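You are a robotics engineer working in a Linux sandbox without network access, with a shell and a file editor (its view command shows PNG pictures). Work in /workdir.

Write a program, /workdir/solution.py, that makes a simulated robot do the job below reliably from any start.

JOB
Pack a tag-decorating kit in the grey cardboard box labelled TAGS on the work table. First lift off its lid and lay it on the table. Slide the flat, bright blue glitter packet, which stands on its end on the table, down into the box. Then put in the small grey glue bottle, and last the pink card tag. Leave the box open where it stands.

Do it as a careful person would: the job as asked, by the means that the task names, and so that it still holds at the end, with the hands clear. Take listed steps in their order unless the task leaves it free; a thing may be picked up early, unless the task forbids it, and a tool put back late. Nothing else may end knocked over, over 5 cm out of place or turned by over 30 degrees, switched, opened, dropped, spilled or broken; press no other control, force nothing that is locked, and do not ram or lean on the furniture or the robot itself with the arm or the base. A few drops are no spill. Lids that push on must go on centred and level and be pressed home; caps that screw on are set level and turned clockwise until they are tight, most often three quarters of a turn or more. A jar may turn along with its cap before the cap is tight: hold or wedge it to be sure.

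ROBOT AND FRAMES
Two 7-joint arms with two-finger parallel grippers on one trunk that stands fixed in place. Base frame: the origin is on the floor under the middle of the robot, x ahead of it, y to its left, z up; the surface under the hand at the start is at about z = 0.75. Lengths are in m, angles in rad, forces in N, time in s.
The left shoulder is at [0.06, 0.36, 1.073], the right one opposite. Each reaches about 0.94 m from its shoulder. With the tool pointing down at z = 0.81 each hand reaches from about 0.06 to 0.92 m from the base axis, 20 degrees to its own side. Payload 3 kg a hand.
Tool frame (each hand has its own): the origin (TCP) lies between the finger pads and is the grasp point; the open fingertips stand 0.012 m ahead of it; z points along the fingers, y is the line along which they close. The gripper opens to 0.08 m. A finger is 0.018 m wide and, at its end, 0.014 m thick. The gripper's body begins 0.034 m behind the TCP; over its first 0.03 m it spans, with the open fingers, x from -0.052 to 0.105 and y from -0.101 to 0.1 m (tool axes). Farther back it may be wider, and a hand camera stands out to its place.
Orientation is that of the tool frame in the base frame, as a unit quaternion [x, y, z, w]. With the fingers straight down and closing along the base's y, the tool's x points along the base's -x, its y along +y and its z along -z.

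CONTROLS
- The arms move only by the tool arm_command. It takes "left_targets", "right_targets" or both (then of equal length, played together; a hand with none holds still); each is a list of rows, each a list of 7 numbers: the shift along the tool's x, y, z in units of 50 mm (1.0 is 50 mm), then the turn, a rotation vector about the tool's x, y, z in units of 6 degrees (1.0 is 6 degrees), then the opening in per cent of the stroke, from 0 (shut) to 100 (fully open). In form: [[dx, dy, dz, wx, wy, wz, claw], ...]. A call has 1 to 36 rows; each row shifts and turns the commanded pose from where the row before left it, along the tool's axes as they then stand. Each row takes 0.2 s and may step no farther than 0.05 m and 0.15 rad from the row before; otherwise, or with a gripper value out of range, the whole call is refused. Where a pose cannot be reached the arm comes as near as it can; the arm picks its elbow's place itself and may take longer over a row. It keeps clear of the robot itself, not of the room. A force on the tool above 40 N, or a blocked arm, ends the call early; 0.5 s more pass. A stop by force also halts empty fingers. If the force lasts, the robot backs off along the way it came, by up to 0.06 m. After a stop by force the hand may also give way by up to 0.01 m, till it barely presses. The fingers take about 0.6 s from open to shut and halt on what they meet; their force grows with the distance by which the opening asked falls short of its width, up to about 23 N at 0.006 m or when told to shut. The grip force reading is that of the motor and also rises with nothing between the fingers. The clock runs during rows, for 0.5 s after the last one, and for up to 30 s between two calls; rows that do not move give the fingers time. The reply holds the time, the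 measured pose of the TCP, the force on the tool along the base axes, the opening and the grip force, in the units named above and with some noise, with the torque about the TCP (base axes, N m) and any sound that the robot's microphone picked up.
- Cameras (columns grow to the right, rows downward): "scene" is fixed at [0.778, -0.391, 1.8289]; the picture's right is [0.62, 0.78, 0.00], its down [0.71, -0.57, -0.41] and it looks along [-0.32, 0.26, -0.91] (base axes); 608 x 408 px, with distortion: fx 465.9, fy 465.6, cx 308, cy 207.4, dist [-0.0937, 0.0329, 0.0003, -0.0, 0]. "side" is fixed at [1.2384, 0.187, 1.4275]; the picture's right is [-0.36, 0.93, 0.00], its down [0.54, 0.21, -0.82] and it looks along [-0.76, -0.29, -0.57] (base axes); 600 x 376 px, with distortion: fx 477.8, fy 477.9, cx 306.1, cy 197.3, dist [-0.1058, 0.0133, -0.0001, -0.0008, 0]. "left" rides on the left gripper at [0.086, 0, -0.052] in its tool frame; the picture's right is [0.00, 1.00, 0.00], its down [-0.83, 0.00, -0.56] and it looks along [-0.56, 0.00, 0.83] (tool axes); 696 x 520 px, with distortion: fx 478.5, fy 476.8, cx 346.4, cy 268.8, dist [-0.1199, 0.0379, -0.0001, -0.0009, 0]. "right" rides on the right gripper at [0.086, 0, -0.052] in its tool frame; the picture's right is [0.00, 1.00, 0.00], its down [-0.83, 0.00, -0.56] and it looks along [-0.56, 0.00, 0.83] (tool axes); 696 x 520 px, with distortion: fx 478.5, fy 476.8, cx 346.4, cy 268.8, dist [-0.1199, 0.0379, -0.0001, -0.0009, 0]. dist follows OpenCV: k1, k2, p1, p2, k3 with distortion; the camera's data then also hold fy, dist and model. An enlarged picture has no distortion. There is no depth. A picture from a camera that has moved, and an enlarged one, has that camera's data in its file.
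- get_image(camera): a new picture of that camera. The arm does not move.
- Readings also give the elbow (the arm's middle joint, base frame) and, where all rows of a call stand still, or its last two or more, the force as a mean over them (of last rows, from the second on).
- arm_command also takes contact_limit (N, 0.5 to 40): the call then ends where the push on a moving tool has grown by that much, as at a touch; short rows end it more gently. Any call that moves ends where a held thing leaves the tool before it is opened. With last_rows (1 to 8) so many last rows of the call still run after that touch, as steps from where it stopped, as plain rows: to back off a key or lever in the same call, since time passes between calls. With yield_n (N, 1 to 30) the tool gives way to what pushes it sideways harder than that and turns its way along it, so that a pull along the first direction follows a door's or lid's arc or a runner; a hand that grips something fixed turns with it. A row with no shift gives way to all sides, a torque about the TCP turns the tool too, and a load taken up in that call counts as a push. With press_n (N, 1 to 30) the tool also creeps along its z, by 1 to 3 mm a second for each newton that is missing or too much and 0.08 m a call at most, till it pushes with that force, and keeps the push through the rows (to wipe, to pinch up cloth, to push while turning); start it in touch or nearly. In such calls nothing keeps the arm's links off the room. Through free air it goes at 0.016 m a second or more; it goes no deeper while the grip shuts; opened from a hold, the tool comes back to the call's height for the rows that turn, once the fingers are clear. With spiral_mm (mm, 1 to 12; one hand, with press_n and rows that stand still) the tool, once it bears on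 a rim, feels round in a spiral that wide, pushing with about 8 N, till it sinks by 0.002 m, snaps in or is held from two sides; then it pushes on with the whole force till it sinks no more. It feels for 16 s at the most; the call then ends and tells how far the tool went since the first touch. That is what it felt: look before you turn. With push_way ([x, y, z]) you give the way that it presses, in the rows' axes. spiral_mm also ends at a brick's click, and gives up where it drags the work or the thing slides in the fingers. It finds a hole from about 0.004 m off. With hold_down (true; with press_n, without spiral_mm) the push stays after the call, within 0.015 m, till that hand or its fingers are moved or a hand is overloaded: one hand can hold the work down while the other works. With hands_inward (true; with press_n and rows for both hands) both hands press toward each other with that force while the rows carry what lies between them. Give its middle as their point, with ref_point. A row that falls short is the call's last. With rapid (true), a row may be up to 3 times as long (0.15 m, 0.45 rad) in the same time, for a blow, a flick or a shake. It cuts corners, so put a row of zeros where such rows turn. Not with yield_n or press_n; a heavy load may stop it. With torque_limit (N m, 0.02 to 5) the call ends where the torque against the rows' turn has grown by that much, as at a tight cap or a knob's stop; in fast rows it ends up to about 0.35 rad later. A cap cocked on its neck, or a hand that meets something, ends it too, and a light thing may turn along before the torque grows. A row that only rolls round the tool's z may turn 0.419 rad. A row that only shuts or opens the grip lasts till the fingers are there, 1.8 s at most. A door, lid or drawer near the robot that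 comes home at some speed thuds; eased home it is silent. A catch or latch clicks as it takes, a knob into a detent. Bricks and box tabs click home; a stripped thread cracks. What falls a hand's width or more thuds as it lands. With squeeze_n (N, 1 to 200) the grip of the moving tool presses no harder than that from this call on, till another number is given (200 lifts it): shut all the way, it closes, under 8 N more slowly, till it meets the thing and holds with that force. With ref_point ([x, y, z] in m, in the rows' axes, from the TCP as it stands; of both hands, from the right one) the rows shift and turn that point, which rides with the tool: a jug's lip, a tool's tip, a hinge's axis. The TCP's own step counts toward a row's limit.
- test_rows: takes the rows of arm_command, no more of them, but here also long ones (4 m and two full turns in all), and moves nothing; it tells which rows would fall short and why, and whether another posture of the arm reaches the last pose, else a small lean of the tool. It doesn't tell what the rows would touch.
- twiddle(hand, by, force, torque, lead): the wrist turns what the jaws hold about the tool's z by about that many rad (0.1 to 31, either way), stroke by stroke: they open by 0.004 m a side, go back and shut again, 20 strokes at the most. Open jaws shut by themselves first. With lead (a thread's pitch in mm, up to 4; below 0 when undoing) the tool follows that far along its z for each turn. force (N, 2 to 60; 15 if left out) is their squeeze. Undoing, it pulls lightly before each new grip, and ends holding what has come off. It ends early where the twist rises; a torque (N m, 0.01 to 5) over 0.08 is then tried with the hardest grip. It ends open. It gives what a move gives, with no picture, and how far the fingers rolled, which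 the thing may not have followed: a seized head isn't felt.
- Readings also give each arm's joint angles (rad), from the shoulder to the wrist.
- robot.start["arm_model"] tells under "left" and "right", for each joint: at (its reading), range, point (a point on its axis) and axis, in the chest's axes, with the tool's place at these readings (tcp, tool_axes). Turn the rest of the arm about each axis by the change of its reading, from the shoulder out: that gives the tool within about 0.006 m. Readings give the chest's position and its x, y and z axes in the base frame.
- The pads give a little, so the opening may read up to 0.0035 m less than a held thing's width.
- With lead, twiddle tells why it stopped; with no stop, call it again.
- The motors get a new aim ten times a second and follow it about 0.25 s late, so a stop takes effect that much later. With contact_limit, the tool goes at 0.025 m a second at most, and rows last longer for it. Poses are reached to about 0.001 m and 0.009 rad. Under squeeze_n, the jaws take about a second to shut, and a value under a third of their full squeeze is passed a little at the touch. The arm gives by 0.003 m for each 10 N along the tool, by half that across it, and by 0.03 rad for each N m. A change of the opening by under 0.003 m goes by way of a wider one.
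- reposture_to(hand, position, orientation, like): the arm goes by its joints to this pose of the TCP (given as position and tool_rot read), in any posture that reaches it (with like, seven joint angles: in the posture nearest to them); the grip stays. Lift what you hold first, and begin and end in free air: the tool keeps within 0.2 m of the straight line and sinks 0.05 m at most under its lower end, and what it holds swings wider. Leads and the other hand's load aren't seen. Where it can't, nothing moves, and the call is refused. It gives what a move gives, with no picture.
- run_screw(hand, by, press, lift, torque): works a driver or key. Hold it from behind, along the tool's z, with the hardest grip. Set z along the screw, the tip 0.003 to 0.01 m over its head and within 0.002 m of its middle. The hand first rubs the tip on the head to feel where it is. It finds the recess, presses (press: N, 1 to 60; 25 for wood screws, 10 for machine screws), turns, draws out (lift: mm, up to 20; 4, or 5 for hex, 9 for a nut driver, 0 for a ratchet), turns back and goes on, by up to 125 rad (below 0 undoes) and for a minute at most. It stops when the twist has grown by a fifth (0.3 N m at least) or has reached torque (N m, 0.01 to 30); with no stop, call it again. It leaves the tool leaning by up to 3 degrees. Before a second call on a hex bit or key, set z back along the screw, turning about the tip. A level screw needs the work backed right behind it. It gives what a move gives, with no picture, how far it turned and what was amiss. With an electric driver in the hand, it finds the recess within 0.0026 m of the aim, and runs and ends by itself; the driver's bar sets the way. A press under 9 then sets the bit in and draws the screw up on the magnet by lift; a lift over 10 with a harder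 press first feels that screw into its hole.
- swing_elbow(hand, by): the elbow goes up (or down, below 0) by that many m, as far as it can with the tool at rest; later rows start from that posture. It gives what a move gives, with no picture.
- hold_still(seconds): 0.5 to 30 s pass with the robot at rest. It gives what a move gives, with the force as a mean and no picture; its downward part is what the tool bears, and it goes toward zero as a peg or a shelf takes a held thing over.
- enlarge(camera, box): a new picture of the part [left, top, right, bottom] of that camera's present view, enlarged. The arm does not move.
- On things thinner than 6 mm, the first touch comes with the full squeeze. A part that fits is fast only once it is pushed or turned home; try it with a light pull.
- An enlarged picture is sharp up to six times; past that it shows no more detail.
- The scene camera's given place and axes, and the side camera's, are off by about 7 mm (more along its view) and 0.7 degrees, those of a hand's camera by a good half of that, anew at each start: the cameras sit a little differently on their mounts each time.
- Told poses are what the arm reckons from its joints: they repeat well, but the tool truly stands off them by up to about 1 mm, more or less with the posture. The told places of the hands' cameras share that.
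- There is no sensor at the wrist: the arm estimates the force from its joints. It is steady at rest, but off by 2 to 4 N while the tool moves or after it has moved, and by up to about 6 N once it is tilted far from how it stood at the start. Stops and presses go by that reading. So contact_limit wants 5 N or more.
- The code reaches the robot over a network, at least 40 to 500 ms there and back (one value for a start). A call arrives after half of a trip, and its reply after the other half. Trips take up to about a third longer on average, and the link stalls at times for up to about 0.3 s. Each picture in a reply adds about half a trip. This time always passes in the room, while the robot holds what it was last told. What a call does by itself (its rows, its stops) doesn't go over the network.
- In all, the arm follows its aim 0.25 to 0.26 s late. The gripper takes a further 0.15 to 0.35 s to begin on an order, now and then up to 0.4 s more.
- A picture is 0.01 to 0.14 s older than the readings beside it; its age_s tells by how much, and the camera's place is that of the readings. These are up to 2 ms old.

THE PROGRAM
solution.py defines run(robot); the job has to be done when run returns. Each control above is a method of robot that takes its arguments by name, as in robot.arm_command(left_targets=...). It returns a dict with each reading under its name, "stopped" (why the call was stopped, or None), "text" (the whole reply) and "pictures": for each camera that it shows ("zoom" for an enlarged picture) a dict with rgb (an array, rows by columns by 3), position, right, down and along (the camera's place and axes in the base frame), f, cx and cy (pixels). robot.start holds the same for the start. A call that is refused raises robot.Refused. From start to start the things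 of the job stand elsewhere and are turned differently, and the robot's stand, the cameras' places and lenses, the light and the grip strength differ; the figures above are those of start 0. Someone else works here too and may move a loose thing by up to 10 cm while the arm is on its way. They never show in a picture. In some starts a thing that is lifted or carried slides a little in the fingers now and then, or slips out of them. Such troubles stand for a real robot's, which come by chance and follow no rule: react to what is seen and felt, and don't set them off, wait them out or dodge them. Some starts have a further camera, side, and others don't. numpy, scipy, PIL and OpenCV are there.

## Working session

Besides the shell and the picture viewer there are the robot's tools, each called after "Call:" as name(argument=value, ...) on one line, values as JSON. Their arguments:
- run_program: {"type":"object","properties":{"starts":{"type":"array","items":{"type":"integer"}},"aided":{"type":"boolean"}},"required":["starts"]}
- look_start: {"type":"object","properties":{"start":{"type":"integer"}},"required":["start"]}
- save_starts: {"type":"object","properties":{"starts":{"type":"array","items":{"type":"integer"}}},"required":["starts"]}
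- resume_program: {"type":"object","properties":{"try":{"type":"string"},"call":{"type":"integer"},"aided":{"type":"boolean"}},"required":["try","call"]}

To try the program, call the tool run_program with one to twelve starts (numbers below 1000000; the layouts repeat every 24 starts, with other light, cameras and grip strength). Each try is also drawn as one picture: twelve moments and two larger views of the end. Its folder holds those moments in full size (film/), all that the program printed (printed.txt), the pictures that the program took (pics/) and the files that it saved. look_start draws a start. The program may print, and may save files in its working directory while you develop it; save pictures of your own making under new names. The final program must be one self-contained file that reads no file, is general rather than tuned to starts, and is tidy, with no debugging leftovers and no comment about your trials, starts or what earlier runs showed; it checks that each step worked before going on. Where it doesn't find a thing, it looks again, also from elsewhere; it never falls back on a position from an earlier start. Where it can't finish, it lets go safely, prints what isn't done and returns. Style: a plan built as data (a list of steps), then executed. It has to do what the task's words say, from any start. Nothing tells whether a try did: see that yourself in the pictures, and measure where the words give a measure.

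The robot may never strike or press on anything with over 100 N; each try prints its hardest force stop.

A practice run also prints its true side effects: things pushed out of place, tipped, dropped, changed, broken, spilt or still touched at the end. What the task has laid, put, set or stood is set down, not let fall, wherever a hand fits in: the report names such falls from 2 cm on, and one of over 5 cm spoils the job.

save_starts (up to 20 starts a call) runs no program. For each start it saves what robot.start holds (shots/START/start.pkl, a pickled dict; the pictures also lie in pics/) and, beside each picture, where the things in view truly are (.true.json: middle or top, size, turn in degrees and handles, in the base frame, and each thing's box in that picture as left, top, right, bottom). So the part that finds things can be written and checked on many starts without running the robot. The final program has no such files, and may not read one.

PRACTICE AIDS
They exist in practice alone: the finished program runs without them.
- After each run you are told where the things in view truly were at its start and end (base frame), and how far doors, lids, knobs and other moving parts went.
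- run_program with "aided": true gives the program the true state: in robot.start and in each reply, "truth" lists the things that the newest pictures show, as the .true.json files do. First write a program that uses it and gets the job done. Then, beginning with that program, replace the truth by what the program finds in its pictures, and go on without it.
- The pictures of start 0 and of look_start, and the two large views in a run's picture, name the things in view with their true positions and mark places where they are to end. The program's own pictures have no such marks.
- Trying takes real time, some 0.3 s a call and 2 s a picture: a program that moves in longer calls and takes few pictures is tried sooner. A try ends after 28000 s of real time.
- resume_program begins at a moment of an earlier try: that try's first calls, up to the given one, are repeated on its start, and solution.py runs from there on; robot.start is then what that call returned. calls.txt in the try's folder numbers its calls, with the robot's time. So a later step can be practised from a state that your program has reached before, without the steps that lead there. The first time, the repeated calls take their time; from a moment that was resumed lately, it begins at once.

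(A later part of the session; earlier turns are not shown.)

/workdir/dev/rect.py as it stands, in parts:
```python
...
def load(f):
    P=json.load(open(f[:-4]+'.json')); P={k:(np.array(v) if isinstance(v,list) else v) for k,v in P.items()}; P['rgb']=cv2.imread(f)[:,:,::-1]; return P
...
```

```bash
cd /workdir && ls && ls dev && cat dev/x_lib.py && cat dev/e6.py && cat dev/rect.py && cat mt.py
```

```text
dev
mont.py
mt.py
pics
runs
shots
solution.py
start0
tab.py
e2.py
e3.py
e4.py
e5.py
e6.py
kin.py
rect.py
t1.py
x_lib.py
import numpy as np, pickle, os
from scipy.spatial.transform import Rotation as Rot
np.set_printoptions(precision=4,suppress=True,linewidth=160)
D=np.radians
def down(yaw,pitch=0,roll=0):
    return Rot.from_euler('z',yaw).as_matrix()@np.diag([-1.,1,-1])@Rot.from_euler('YX',[pitch,roll]).as_matrix()
def rv(R): return Rot.from_matrix(R).as_rotvec()
class B:
    def __init__(s,robot):
        s.r=robot; s.last=robot.start; s.claw={h:100*min(1,robot.start[h+'_opening']/0.08) for h in('left','right')}; s.T={}; s.cmd={}; s.note(robot.start)
    def note(s,r):
        t=r.get('truth')
        if t:
            for x in (t['things'] if isinstance(t,dict) else t): s.T[x['name']]=x
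    def pose(s,h):
        return np.array(s.last[h+'_position']),Rot.from_quat(s.last[h+'_tool_rot']).as_matrix()
    def rows(s,paths,step=0.04,turn=0.14,start=None):
        cur={h:s.cmd.get(h) or s.pose(h) for h in paths}; out={h:[] for h in paths}
        for k in range(len(next(iter(paths.values())))):
            n=1
            for h in paths:
                p,R=paths[h][k]; p0,R0=cur[h]
                n=int(max(n,np.ceil(np.linalg.norm(p-p0)/step),np.ceil(np.linalg.norm(rv(R0.T@R))/turn)))
            for h in paths:
                p,R=paths[h][k]; p0,Rc=cur[h]; w=rv(Rc.T@R); p=np.array(p,float)
                for i in range(n):
                    out[h].append([float(x) for x in [*(Rc.T@(p-p0)/n/0.05),*(w/n/D(6)),s.claw[h]]]); Rc=Rc@Rot.from_rotvec(w/n).as_matrix()
                cur[h]=(p,R)
        return out
    def go(s,paths,step=0.04,turn=0.14,pad=0,say=True,**k):
        rows=s.rows(paths,step,turn)
        for h in rows: rows[h]+=[[0,0,0,0,0,0,s.claw[h]]]*pad
        n=len(next(iter(rows.values())))
        for i in range(0,n,36):
            s.last=s.r.arm_command(**{h+'_targets':r[i:i+36] for h,r in rows.items()},**k)
            if s.last['stopped']: break
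        for h in paths:
            s.cmd[h]=None if s.last['stopped'] or 'press_n' in k else (np.array(paths[h][-1][0],float),paths[h][-1][1])
        if say:
          for h in paths: s.say(h,paths[h][-1])
    def say(s,h,t=None):
        p,R=s.pose(h); L=s.last
        print(f"t={L['time']}",h,p,'err',None if t is None else (np.round((p-t[0])*1000,1),np.round(np.degrees(rv(R@t[1].T)),1)),'F',L[h+'_ft_force'],'op',L[h+'_opening'],L[h+'_grasp_force'],'q',np.round(L[h+'_joint angles'],2),L['stopped'] or '', [ (k,v) for k,v in L.items() if 'sound' in k or 'hear' in k] or '')
    def grip(s,h,w,n=3,**k):
        s.claw[h]=100*w/0.08
        s.last=s.r.arm_command(**{h+'_targets':[[0,0,0,0,0,0,s.claw[h]]]*n},**k); s.say(h)
    def pic(s,c):
        r=s.r.get_image(camera=c); s.note(r); return r['pictures'][c]
    def zoom(s,c,p,half=60):
        P=s.r.start['pictures'].get(c) or s.pic(c); d=np.array(p)-P['position']; z=d@P['along']
        u=P['cx']+P['f']*(d@P['right'])/z; v=P['cy']+P['f']*(d@P['down'])/z
        H,W=P['rgb'].shape[:2]; u=np.clip(u,half*1.5,W-half*1.5); v=np.clip(v,half,H-half)
        r=s.r.enlarge(camera=c,box=[int(u-half*1.5),int(v-half),int(u+half*1.5),int(v+half)]); s.note(r)
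    def tr(s,*names):
        for n in names:
            t=s.T[n]; print('   TRUE',n,t['centre'],t['yaw'],t.get('tilt'))
LID,BOX,PACK,GLUE,TAG='grey tag box lid','grey tag box','blue glitter pack','small glue bottle','pink card tag'
def u2(a): return np.array([np.cos(a),np.sin(a),0.])
Z=np.array([0,0,1.])

def fwd(phi,tilt,flip):
    z=np.array([np.cos(phi)*np.cos(tilt),np.sin(phi)*np.cos(tilt),-np.sin(tilt)]); x=flip*np.array([-np.sin(phi),np.cos(phi),0]); return np.stack([x,np.cross(z,x),z],1)
def A(*x): return np.array(x,float)
def rot(q): return Rot.from_euler('ZYX',[q[3],np.pi+q[4],q[5]]).as_matrix()
SH={'left':A(0.06,0.36,1.073),'right':A(0.06,-0.36,1.073)}
def reach(h,q):
    z=rot(q)[:,2]; d=SH[h]-(q[:3]-0.207*z); ax=d@z; return np.hypot(ax,np.linalg.norm(d-ax*z)-0.088)
def look(T,d,yaw,pitch):
    q=A(0,0,0,yaw,pitch,0); R=rot(q); q[:3]=T-d*R@A(-0.56,0,0.83)-R@A(0.086,0,-0.052); return q
def run(robot):
    b=B(robot); data=[]; cur={h:A(*robot.start[h+'_position'],0,0,0) for h in SH}
    def go(**k):
        b.go({h:[((cur[h]+(q-cur[h])*t)[:3],rot(cur[h]+(q-cur[h])*t)) for t in (0.33,0.66,1)] for h,q in k.items()},say=False); cur.update(k)
        if b.last['stopped']: print(b.last['stopped'])
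    def snap(h,tag):
        r=robot.get_image(camera=h); b.note(r); P=r['pictures'][h]
        data.append(dict(hand=h,tag=tag,P=P,pose=b.pose(h),truth=r['truth'],opening=b.last[h+'_opening']))
    go(left=A(0.4,0.12,1.2,0,0,0),right=A(0.4,-0.5,1.2,0,0,0)); snap('left','survey'); snap('right','survey')
    go(left=A(0.4,0.42,1.2,0,0,0),right=A(0.4,-0.17,1.2,0,0,0)); snap('left','survey'); snap('right','survey')
    go(left=A(0.35,0.55,1.15,0,0,0))
    for h,n,z,ds in (('right',BOX,0.83,(0.3,0.36,0.3)),('left',TAG,0.75,(0.28,0.36,0.28))):
        T=A(*b.T[n]['centre']); T[2]=z; az=np.arctan2(*(T-SH[h])[1::-1])
        for dy,d,pit in zip((-85,0,85),ds,(10,20,10)):
            for k in np.linspace(1,0.3,8):
                q=look(T,d,az+D(dy)*k,D(pit)*k)
                if reach(h,q)<0.69: break
            go(**{h:q}); snap(h,'cal')
        if h=='right':
            t=b.T[PACK]; y=(D(t['yaw'])+np.pi/2)%np.pi-np.pi/2
            go(right=A(*t['centre'][:2],0.93,y,0,0)); snap(h,'pack')
            t=b.T[GLUE]; go(right=A(t['centre'][0]-0.03,t['centre'][1]-0.03,0.93,0.7,0,0)); snap(h,'glue')
            go(right=A(0.35,-0.55,1.15,0,0,0))
    pickle.dump(data,open('data.pkl','wb'))
import json,cv2,numpy as np,sys
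def load(f):
    P=json.load(open(f[:-4]+'.json')); P={k:(np.array(v) if isinstance(v,list) else v) for k,v in P.items()}; P['rgb']=cv2.imread(f)[:,:,::-1]; return P
def proj(P,X):
    d=X-P['position']; z=d@P['along']; x=d@P['right']/z; y=d@P['down']/z
    k=P.get('dist',np.zeros(5)); r2=x*x+y*y; g=1+k[0]*r2+k[1]*r2*r2
    return np.stack([P['cx']+P['f']*(x*g+2*k[2]*x*y+k[3]*(r2+2*x*x)),P['cy']+P.get('fy',P['f'])*(y*g+k[2]*(r2+2*y*y)+2*k[3]*x*y)],-1),z
def rect(P,x0,x1,y0,y1,res=0.001,z=0.75):
    xs=np.arange(x0,x1,res); ys=np.arange(y0,y1,res); X=np.stack(np.broadcast_arrays(xs[:,None],ys[None],z),-1)
    uv,zz=proj(P,X); uv[zz<0.02]=-9
    return cv2.remap(np.ascontiguousarray(P['rgb']),uv[...,0].astype('f4'),uv[...,1].astype('f4'),cv2.INTER_LINEAR)
import sys,cv2,numpy as np
# usage: mt.py out cols scale files...
out,cols,sc=sys.argv[1],int(sys.argv[2]),float(sys.argv[3]); fs=sys.argv[4:]
ims=[cv2.imread(f) for f in fs]; ims=[cv2.resize(i,None,fx=sc,fy=sc,interpolation=cv2.INTER_AREA) for i in ims]
H=max(i.shape[0] for i in ims);W=max(i.shape[1] for i in ims)
rows=(len(ims)+cols-1)//cols; M=np.zeros((rows*H,cols*W,3),np.uint8)
for k,i in enumerate(ims):
    i=i.copy(); cv2.putText(i,fs[k].split('/')[-1][:-4],(3,14),0,0.45,(0,255,255),1)
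    M[k//cols*H:k//cols*H+i.shape[0],k%cols*W:k%cols*W+i.shape[1]]=i
cv2.imwrite(out,M)
```

```bash
cd /workdir && cat tab.py && python3 tab.py && ls runs && cat dev/kin.py
```

```text
import json,glob,pickle,sys
for i in range(9,24):
    T={}
    for f in glob.glob(f'shots/{i}/pics/*.true.json'):
        for t in json.load(open(f))['things']: T[t['name']]=t
    s=pickle.load(open(f'shots/{i}/start.pkl','rb'))
    print('==',i,len(s['pictures']),s['pictures']['scene']['position'])
    for n in sorted(T):
        t=T[n]
        if 'size' not in t: print('    ??',t); continue
        if 'lid' in n: continue
        print('   ',n,t.get('centre',t.get('top')),t['yaw'], t['size'] if not any(w in n for w in ('blue','box','pink','glue','table')) else '')
== 9 4 [ 0.1652 -0.0382  1.8522]
    beige card tag [0.7, -0.49, 0.75] -90.0 [0.056, 0.1, 0.001]
    blue glitter pack [0.471, -0.415, 0.806] -13.0 
    grey tag box [0.477, -0.242, 0.82] 155.0 
    pink card tag [0.413, 0.076, 0.75] 115.0 
    ?? {'name': 'punch lever', 'centre': [0.736, -0.65, 0.844], 'handles': [[0.7, -0.65, 0.858]], 'moves': 'turns', 'axis': [0.0, -1.0, 0.0], 'pivot': [0.84, -0.65, 0.81], 'now': -0.0, 'shut_open': [0.0, 13.0]}
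    small glue bottle [0.375, 0.258, 0.792] 25.0 
    wooden paste brush [0.7, 0.16, 0.758] -88.0 [0.2, 0.03, 0.01]
    work table [0.78, -0.05, 0.75] -90.0 
== 10 4 [ 0.7504 -0.1813  1.7711]
    blue glitter pack [0.594, -0.376, 0.806] 179.0 
    grey tag box [0.478, -0.109, 0.82] -126.0 
    pink card tag [0.458, 0.14, 0.75] -29.0 
    small glue bottle [0.596, 0.107, 0.792] -103.0 
    work table [0.78, -0.05, 0.75] -90.0 
== 11 4 [ 0.312  -0.1813  1.7916]
    blue glitter pack [0.639, -0.291, 0.806] 7.0 
    bone folder [0.76, 0.301, 0.756] -82.0 [0.149, 0.022, 0.006]
    grey cover board [0.845, 0.05, 0.754] -87.0 [0.154, 0.111, 0.002]
    grey tag box [0.501, -0.313, 0.82] 42.0 
    paste dish [0.83, 0.19, 0.762] -90.0 [0.09, 0.088, 0.017]
    pink card tag [0.609, 0.109, 0.75] 33.0 
    small glue bottle [0.516, 0.227, 0.792] -74.0 
    wooden paste brush [0.75, 0.11, 0.758] -88.0 [0.2, 0.03, 0.01]
    work table [0.83, -0.1, 0.75] -90.0 
== 12 4 [ 0.7637 -0.1097  1.7916]
    blue glitter pack [0.553, -0.368, 0.806] -94.0 
    grey tag box [0.578, -0.222, 0.82] 33.0 
    pink card tag [0.514, -0.084, 0.75] 171.0 
    small glue bottle [0.457, 0.115, 0.792] -100.0 
    work table [0.83, -0.1, 0.75] -90.0 
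== 13 4 [ 0.436  -0.072   1.7698]
    blue glitter pack [0.496, -0.487, 0.806] 21.0 
    grey tag box [0.685, -0.374, 0.82] 112.0 
    pink card tag [0.722, 0.155, 0.75] 0.0 
    small glue bottle [0.688, -0.054, 0.792] 149.0 
    work table [0.88, -0.05, 0.75] -90.0 
== 14 4 [0.8088 0.0459 1.7174]
    blue glitter pack [0.505, -0.185, 0.806] 139.0 
    grey tag box [0.545, -0.052, 0.82] 166.0 
    pink card tag [0.477, 0.159, 0.75] 115.0 
    small glue bottle [0.571, 0.271, 0.792] -43.0 
    wooden paste brush [0.75, 0.16, 0.758] -88.0 [0.2, 0.03, 0.01]
    work table [0.83, -0.05, 0.75] -90.0 
== 15 4 [ 0.567  -0.0238  2.2512]
    blue glitter pack [0.414, -0.459, 0.806] -159.0 
    grey cover board [0.795, 0.05, 0.754] -87.0 [0.154, 0.111, 0.002]
    grey tag box [0.535, -0.339, 0.82] 97.0 
    pink card tag [0.42, 0.249, 0.75] -180.0 
    red flat brush [0.714, -0.11, 0.758] -86.0 [0.2, 0.024, 0.01]
    small glue bottle [0.521, -0.036, 0.792] 110.0 
    wooden paste brush [0.7, 0.11, 0.758] -88.0 [0.2, 0.03, 0.01]
    work table [0.78, -0.1, 0.75] -90.0 
== 16 4 [0.8289 0.0343 1.8114]
    blue glitter pack [0.476, -0.373, 0.806] 90.0 
    bone folder [0.76, 0.401, 0.756] -82.0 [0.149, 0.022, 0.006]
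    grey cover board [0.845, 0.15, 0.754] -87.0 [0.154, 0.111, 0.002]
    grey tag box [0.533, -0.196, 0.82] 47.0 
    paste dish [0.83, 0.29, 0.762] -90.0 [0.09, 0.088, 0.017]
    pink card tag [0.659, 0.347, 0.75] -17.0 
    red flat brush [0.764, -0.01, 0.758] -86.0 [0.2, 0.024, 0.01]
    small glue bottle [0.652, 0.157, 0.792] 147.0 
    wooden paste brush [0.75, 0.21, 0.758] -88.0 [0.2, 0.03, 0.01]
    work table [0.83, 0.0, 0.75] -90.0 
== 17 4 [0.9175 0.044  1.8197]
    blue glitter pack [0.498, -0.348, 0.806] -112.0 
    grey tag box [0.631, -0.333, 0.82] -82.0 
    pink card tag [0.548, 0.43, 0.75] 171.0 
    small glue bottle [0.494, 0.113, 0.792] -149.0 
    wooden paste brush [0.75, 0.16, 0.758] -88.0 [0.2, 0.03, 0.01]
    work table [0.83, -0.05, 0.75] -90.0 
== 18 4 [ 0.5403 -0.1285  1.8582]
    blue glitter pack [0.661, -0.569, 0.806] 119.0 
    grey cover board [0.845, 0.1, 0.754] -87.0 [0.154, 0.111, 0.002]
    grey tag box [0.568, -0.274, 0.82] -79.0 
    paste dish [0.83, 0.24, 0.762] -90.0 [0.09, 0.088, 0.017]
    pink card tag [0.475, -0.011, 0.75] 90.0 
    small glue bottle [0.605, 0.112, 0.792] 61.0 
    wooden paste brush [0.75, 0.16, 0.758] -88.0 [0.2, 0.03, 0.01]
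    work table [0.83, -0.05, 0.75] -90.0 
== 19 4 [0.4895 0.2409 1.85  ]
    blue glitter pack [0.493, -0.217, 0.806] -63.0 
    cream cover board [0.802, -0.013, 0.754] -87.0 [0.154, 0.111, 0.002]
    green paint dish [0.8, -0.15, 0.762] -90.0 [0.09, 0.088, 0.017]
    grey tag box [0.44, 0.025, 0.82] -37.0 
    pink card tag [0.437, 0.435, 0.75] -72.0 
    red flat brush [0.714, -0.01, 0.758] -86.0 [0.2, 0.024, 0.01]
    small glue bottle [0.384, 0.298, 0.792] -96.0 
    work table [0.78, 0.0, 0.75] -90.0 
== 20 4 [ 0.7018 -0.5147  1.8359]
    blue glitter pack [0.607, -0.584, 0.806] 65.0 
    grey tag box [0.446, -0.186, 0.82] -86.0 
    pink card tag [0.409, 0.111, 0.75] -31.0 
    ?? {'name': 'punch lever', 'centre': [0.736, -0.65, 0.844], 'handles': [[0.7, -0.65, 0.858]], 'moves': 'turns', 'axis': [0.0, -1.0, 0.0], 'pivot': [0.84, -0.65, 0.81], 'now': -0.0, 'shut_open': [0.0, 13.0]}
    red flat brush [0.714, -0.06, 0.758] -86.0 [0.2, 0.024, 0.01]
    small glue bottle [0.559, -0.176, 0.792] 107.0 
    wooden paste brush [0.7, 0.16, 0.758] -88.0 [0.2, 0.03, 0.01]
    work table [0.78, -0.05, 0.75] -90.0 
== 21 4 [ 0.537  -0.373   1.7718]
    blue glitter pack [0.583, -0.413, 0.806] 171.0 
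    grey tag box [0.559, -0.146, 0.82] 122.0 
    paste dish [0.83, 0.19, 0.762] -90.0 [0.09, 0.088, 0.017]
    pink card tag [0.578, 0.212, 0.75] 92.0 
    small glue bottle [0.566, 0.099, 0.792] -130.0 
    wooden paste brush [0.75, 0.11, 0.758] -88.0 [0.2, 0.03, 0.01]
    work table [0.83, -0.1, 0.75] -90.0 
== 22 4 [0.5339 0.1713 1.9527]
    blue glitter pack [0.495, -0.51, 0.806] 160.0 
    grey tag box [0.615, -0.231, 0.82] 51.0 
    pink card tag [0.614, 0.425, 0.75] -80.0 
    small glue bottle [0.668, -0.074, 0.792] 35.0 
    wooden paste brush [0.8, 0.16, 0.758] -88.0 [0.2, 0.03, 0.01]
    work table [0.88, -0.05, 0.75] -90.0 
== 23 4 [ 0.5058 -0.4608  1.8964]
    blue glitter pack [0.478, -0.638, 0.806] 165.0 
    grey tag box [0.486, -0.136, 0.82] -68.0 
    pink card tag [0.447, 0.047, 0.75] -93.0 
    red flat brush [0.764, -0.11, 0.758] -86.0 [0.2, 0.024, 0.01]
    small glue bottle [0.649, -0.2, 0.792] 154.0 
    wooden paste brush [0.75, 0.11, 0.758] -88.0 [0.2, 0.03, 0.01]
    work table [0.83, -0.1, 0.75] -90.0 
003_start0
004_start2
005_start3
006_start3
007_start3
008_start3
009_start3
010_start2
011_start2
012_start24
012_start25
012_start26
012_start27
012_start28
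012_start29
012_start30
012_start31
012_start32
012_start33
012_start34
012_start35
import numpy as np,pickle
from scipy.spatial.transform import Rotation as Rot
np.set_printoptions(precision=3,suppress=True,linewidth=170)
S=pickle.load(open('/workdir/shots/0/start.pkl','rb'))
class Arm:
    def __init__(s,h):
        m=S['arm_model'][h]; s.at=np.array(m['at']); s.lim=np.array(m['range']); s.pt=np.array(m['point'])+[0,0,1.073]
        s.ax=np.array(m['axis']); s.ax/=np.linalg.norm(s.ax,axis=1)[:,None]; s.tcp=np.array(m['tcp'])+[0,0,1.073]; s.R=np.array(m['tool_axes']).T
    def fk(s,q):
        n=len(q); R=np.tile(np.eye(3),(n,1,1)); t=np.zeros((n,3)); P=[];A=[];T=[]
        for j in range(7):
            P.append(R@s.pt[j]+t); A.append(R@s.ax[j])
            Rj=Rot.from_rotvec((q[:,j]-s.at[j])[:,None]*s.ax[j]).as_matrix()
            t=t+np.einsum('nij,nj->ni',R,s.pt[j]-Rj@s.pt[j]); R=R@Rj; T.append((R,t))
        return R@s.tcp+t,R@s.R,np.stack(P,1),np.stack(A,1),T
    def ik(s,p,R,q,it=60,mid=0.05):
        q=q.copy(); c=s.lim.mean(1); w=(s.lim[:,1]-s.lim[:,0])/2
        for i in range(it):
            x,Rx,P,A,_=s.fk(q); e=np.hstack([p-x,0.3*Rot.from_matrix(R@Rx.transpose(0,2,1)).as_rotvec()])
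            J=np.concatenate([np.cross(A,x[:,None]-P),0.3*A],2).transpose(0,2,1)
            Ji=J.transpose(0,2,1)@np.linalg.inv(J@J.transpose(0,2,1)+1e-4*np.eye(6))
            g=-(mid if i<it-10 else 0)*((q-c)/w)**5*4
            dq=(Ji@(e-(J@g[...,None])[...,0])[...,None])[...,0]+g
            dq*=np.minimum(1,0.3/np.abs(dq).max(1,keepdims=True).clip(1e-9)); q=np.clip(q+dq,s.lim[:,0],s.lim[:,1])
        return q,np.linalg.norm(e,axis=1)
    def margin(s,q): return np.minimum(q-s.lim[:,0],s.lim[:,1]-q).min(-1)
```

```bash
cd /workdir && cat > dev/view1.py <<'E'
import pickle,cv2,numpy as np,sys
for st in sys.argv[1:]:
    D=pickle.load(open(f'runs/012_start{st}/data.pkl','rb'))
    ims=[cv2.resize(d['P']['rgb'][:,:,::-1],None,fx=0.6,fy=0.6,interpolation=cv2.INTER_AREA) for d in D]
    M=np.vstack([np.hstack(ims[i*4:i*4+4]) for i in range(3)])
    cv2.imwrite(f'pics/d{st}.png',M)
E
python3 dev/view1.py 24 28 33; cat dev/e2.py | head -80; cat dev/e3.py; cat dev/e4.py; cat dev/e5.py
```

```text
def run(robot):
    b=B(robot); print(type(robot.start['truth']))
    c=np.array(b.T[LID]['centre']); a=D(84)
    def poses(c,a,gap,tilt=D(10)):
        out={}
        for h,sg in(('left',1),('right',-1)):
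            n=sg*u2(a); R=down(a-np.pi if sg>0 else a,-tilt)
            tip=c+n*(0.08+gap)-Z*0.005
            out[h]=(tip-R@np.array([-0.009,0,0.012]),R)
        return out
    def P(*l): return {h:[x[h] for x in l] for h in('left','right')}
    b.claw={'left':55,'right':55}
    b.go(P(poses(c+Z*0.1,a,0.03)))
    b.go(P(poses(c+Z*0.1,a,0.03)),pad=2)
    b.last=robot.hold_still(seconds=1); b.say('left'); b.say('right')
    for k in range(3):
        b.last=robot.arm_command(left_targets=[[0,0,0,0,0,0,55]],right_targets=[[0,0,0,0,0,0,55]]); b.say('left'); b.say('right')
    b.go(P(poses(c,a,0.01)),step=0.02,pad=2)
    for g in (0.004,0.002,0.001,0,-0.001,-0.002):
        b.go(P(poses(c,a,g)),pad=3)
    b.pic('left'); b.zoom('side',c); b.tr(LID,BOX)
    cur={h:b.pose(h) for h in('left','right')}
    def lift(d,**k):
        rows={h:[[*map(float,b.pose(h)[1].T@np.array(d)/8/0.05),0,0,0,55]]*8 for h in cur}
        b.last=robot.arm_command(left_targets=rows['left'],right_targets=rows['right'],**k); b.say('left'); b.say('right'); print(b.last['text'][-300:])
    lift([0,0,0.05])
    b.zoom('side',c); b.tr(LID,BOX)
    lift([-0.115,0.3,0])
    b.pic('side'); b.tr(LID,BOX)
    lift([0,0,-0.16])
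    b.pic('side'); b.tr(LID,BOX)
    lift([0,0,-0.011])
    b.zoom('side',[0.52,0.31,0.78]); b.tr(LID,BOX)
    c2=c+[-0.115,0.3,-0.121]
    b.go(P(poses(c2,a,0.01),poses(c2+Z*0.25,a,0.03)),step=0.02)
    b.go({'left':[(np.array([0.45,0.4,1.1]),down(0))],'right':[(np.array([0.635,0.0,1.0]),down(D(84),D(25)))]})
    b.pic('right'); b.tr(LID,BOX)
def run(robot):
    b=B(robot); h='left'
    def tag(h='left'):
        b.pic(h); t=b.T[TAG]; return A(*t['centre']),D(t['yaw']+90)
    b.go({h:[(A(0.45,0.15,0.9),down(0))]},say=False)
    b.go({h:[(A(0.47,0.145,0.785),down(0))]},say=False)
    c,a=tag()
    for op,F,step,turn,d,da,rel in [(20,10,0.003,0.04,None,0,0)]*2:
        b.claw[h]=op; p=c.copy(); p[2]=0.751; y=(a+np.pi/2)%np.pi-np.pi/2-D(rel)
        if d is None: d=A(0.425,0.14,0.75)-c; p=p+0.012*u2(a)*np.sign(np.cos(a))
        R=lambda y: down(y)
        p=p-R(y)@A(0,0,0.012)
        b.go({h:[(p+Z*0.012,R(y))]},pad=2,say=False)
        b.go({h:[(p-Z*0.004,R(y))]},contact_limit=5,say=False)
        z=b.pose(h)[0][2]; p[2]=z
        b.last=robot.arm_command(left_targets=[[0,0,0,0,0,0,op]]*4,press_n=F)
        p[2]=b.pose(h)[0][2]
        b.go({h:[(p+A(*d),R(y+D(da)))]},step=step,turn=turn,press_n=F,say=False); f=b.last[h+'_ft_force']; st=b.last['stopped']; got=b.pose(h)[0]-p
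        b.go({h:[(b.pose(h)[0]+Z*0.03,b.pose(h)[1])]},say=False)
        c2,a2=tag(); print('>>> op',op,'F',F,'step',step,turn,'hand',got[:2],da,'got',(c2-c)[:2],round(np.degrees(a2-a)),f,st and st[:80]); c,a=c2,a2
    b.tr(TAG); a=(a+np.pi/2)%np.pi-np.pi/2
    b.go({'left':[(A(0.435,0.12,0.95),down(0)),(A(0.5,0.5,1.05),down(0))]})
    R=fwd(a,D(30),-1); b.claw['right']=40; h='right'
    e=c-0.05*u2(a); g=e+0.003*R[:,2]
    b.go({h:[(A(0.45,0.0,1.05),down(D(90))),(g-0.03*u2(a)+0.15*Z,R)]})
    b.go({h:[(g-0.03*u2(a),R)]},step=0.02)
    b.go({h:[(g,R)]},step=0.01,pad=1)
    tag(h); b.tr(TAG)
    b.grip(h,0,n=2,squeeze_n=4)
    tag(h); b.tr(TAG)
    for dz in (0.01,0.025,0.05,0.09):
        b.go({h:[(g+Z*dz+u2(a)*0.05*dz,R)]},step=0.005,pad=1); tag(h); b.tr(TAG)
    b.grip(h,0,n=2,squeeze_n=200)
    b.go({h:[(g+Z*0.25,R),(A(0.45,0.1,1.05),down(D(90)))]},turn=0.1); tag(h); b.tr(TAG)
def run(robot):
    b=B(robot); h='right'
    b.pic(h); robot.enlarge(camera=h,box=[230,150,480,330])
    box=A(0.635,0.015,0.89); ua=D(84)
    b.claw[h]=100
    p=A(0.571,-0.33,0.861); R=down(D(94))
    b.go({h:[(p+Z*0.15,R),(p+Z*0.04,R)]}); b.pic(h); b.tr(PACK)
    b.go({h:[(p-Z*0.006,R)]},step=0.02,contact_limit=8)
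    b.grip(h,0,n=1); b.pic(h); b.tr(PACK)
    b.go({h:[(p+Z*0.17,R)]}); b.pic(h); b.tr(PACK)
    R=down(ua-np.pi/2); q=box-0.021*u2(ua)
    b.go({h:[(q+Z*0.14,R),(q+Z*0.115,R)]},pad=1); b.pic(h); b.tr(PACK,BOX)
    b.go({h:[(q-Z*0.031,R)]},contact_limit=6); b.pic(h); b.tr(PACK,BOX)
    b.grip(h,0.045,n=1); b.tr(PACK,BOX)
    b.go({h:[(q+Z*0.1,R)]},step=0.02); b.pic(h); b.tr(PACK,BOX)
    p=A(0.441,-0.199,0.835); R=down(0); b.claw[h]=60
    b.go({h:[(p+Z*0.15,R),(p+Z*0.03,R)]}); b.pic(h); b.tr(GLUE)
    robot.enlarge(camera=h,box=[200,120,500,440])
    b.go({h:[(p+Z*0.002,R)]},step=0.02,contact_limit=8)
    b.grip(h,0,n=1); b.pic(h); b.tr(GLUE); w=b.last[h+'_opening']
    b.go({h:[(p+Z*0.17,R)]})
    R=down(ua-np.pi/2); q=box+0.033*u2(ua)+0.018*u2(ua+np.pi/2)
    b.go({h:[(q+Z*0.14,R),(q+Z*0.1,R)]},pad=1); b.pic(h); b.tr(GLUE,BOX)
    b.go({h:[(q-Z*0.04,R)]},contact_limit=6); b.pic(h); b.tr(GLUE,BOX)
    b.grip(h,w+0.005,n=1)
    b.go({h:[(q+Z*0.08,R)]},step=0.02); b.pic(h); b.tr(GLUE,PACK,BOX)
    b.go({h:[(box+Z*0.08+A(0.07,0,0),down(0,D(34)))]},step=0.02); b.pic(h); b.tr(GLUE,PACK,BOX)
def rot(q): return Rot.from_euler('ZYX',[q[3],np.pi+q[4],q[5]]).as_matrix()
def rows(path):
    out=[]
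    for a,b in zip(path,path[1:]):
        n=int(max(1,np.ceil(np.abs(b-a)[3:].max()/0.8))) if False else 3
        for i in range(n):
            p,q=a+(b-a)*i/n,a+(b-a)*(i+1)/n; R=rot(p)
            out.append([*map(float,R.T@(q-p)[:3]/0.05),*map(float,rv(R.T@rot(q))/D(6)),55.])
    return out
def hold(c,ang,half,tilt,h):
    yaw=ang-np.pi if h=='left' else ang+np.pi
    q=A(0,0,0,yaw,-tilt,0); q[:3]=c+u2(ang)*half-rot(q)@A(-0.009,0,0.012); return q
def run(robot):
    b=B(robot); b.go({'left':[(A(0.45,0.35,1.1),down(0))],'right':[(A(0.45,-0.35,1.1),down(0))]})
    st={'left':A(0.45,0.35,1.1,0,0,0),'right':A(0.45,-0.35,1.1,0,0,0)}; res=[]
    for half in (0.08,0.0455):
      for x,y in ((0.45,-0.33),(0.65,-0.33),(0.45,-0.05),(0.65,-0.05)):
        for be in (30,60,90,120,150):
            line=[]
            for tl,tr in ((5,5),(18,18),(40,18),(55,18)):
                c=A(x,y,0.877); k={}
                for h,ang,t in (('left',D(be),tl),('right',D(be-180),tr)):
                    k[h+'_targets']=rows([st[h],hold(c+Z*0.09,ang,half+0.05,D(t),h),hold(c,ang,half+0.01,D(t),h),hold(c,ang,half,D(t),h),hold(c+Z*0.08,ang,half,D(t),h)])
                t=robot.test_rows(**k)['text']; res.append((half,x,y,be,tl,tr,t))
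                import re
                line.append('ok' if 'every row' in t else '/'.join(l[0].upper()+re.search(r'\(row (\d+): (\S+ \S+ \S+ ?\w*)',l).group(0)[5:].replace('the ','')[:22] for l in t.split('\n') if '(row' in l))
            print(half,x,y,be,*line,sep=' | ')
    pickle.dump(res,open('res.pkl','wb'))
```

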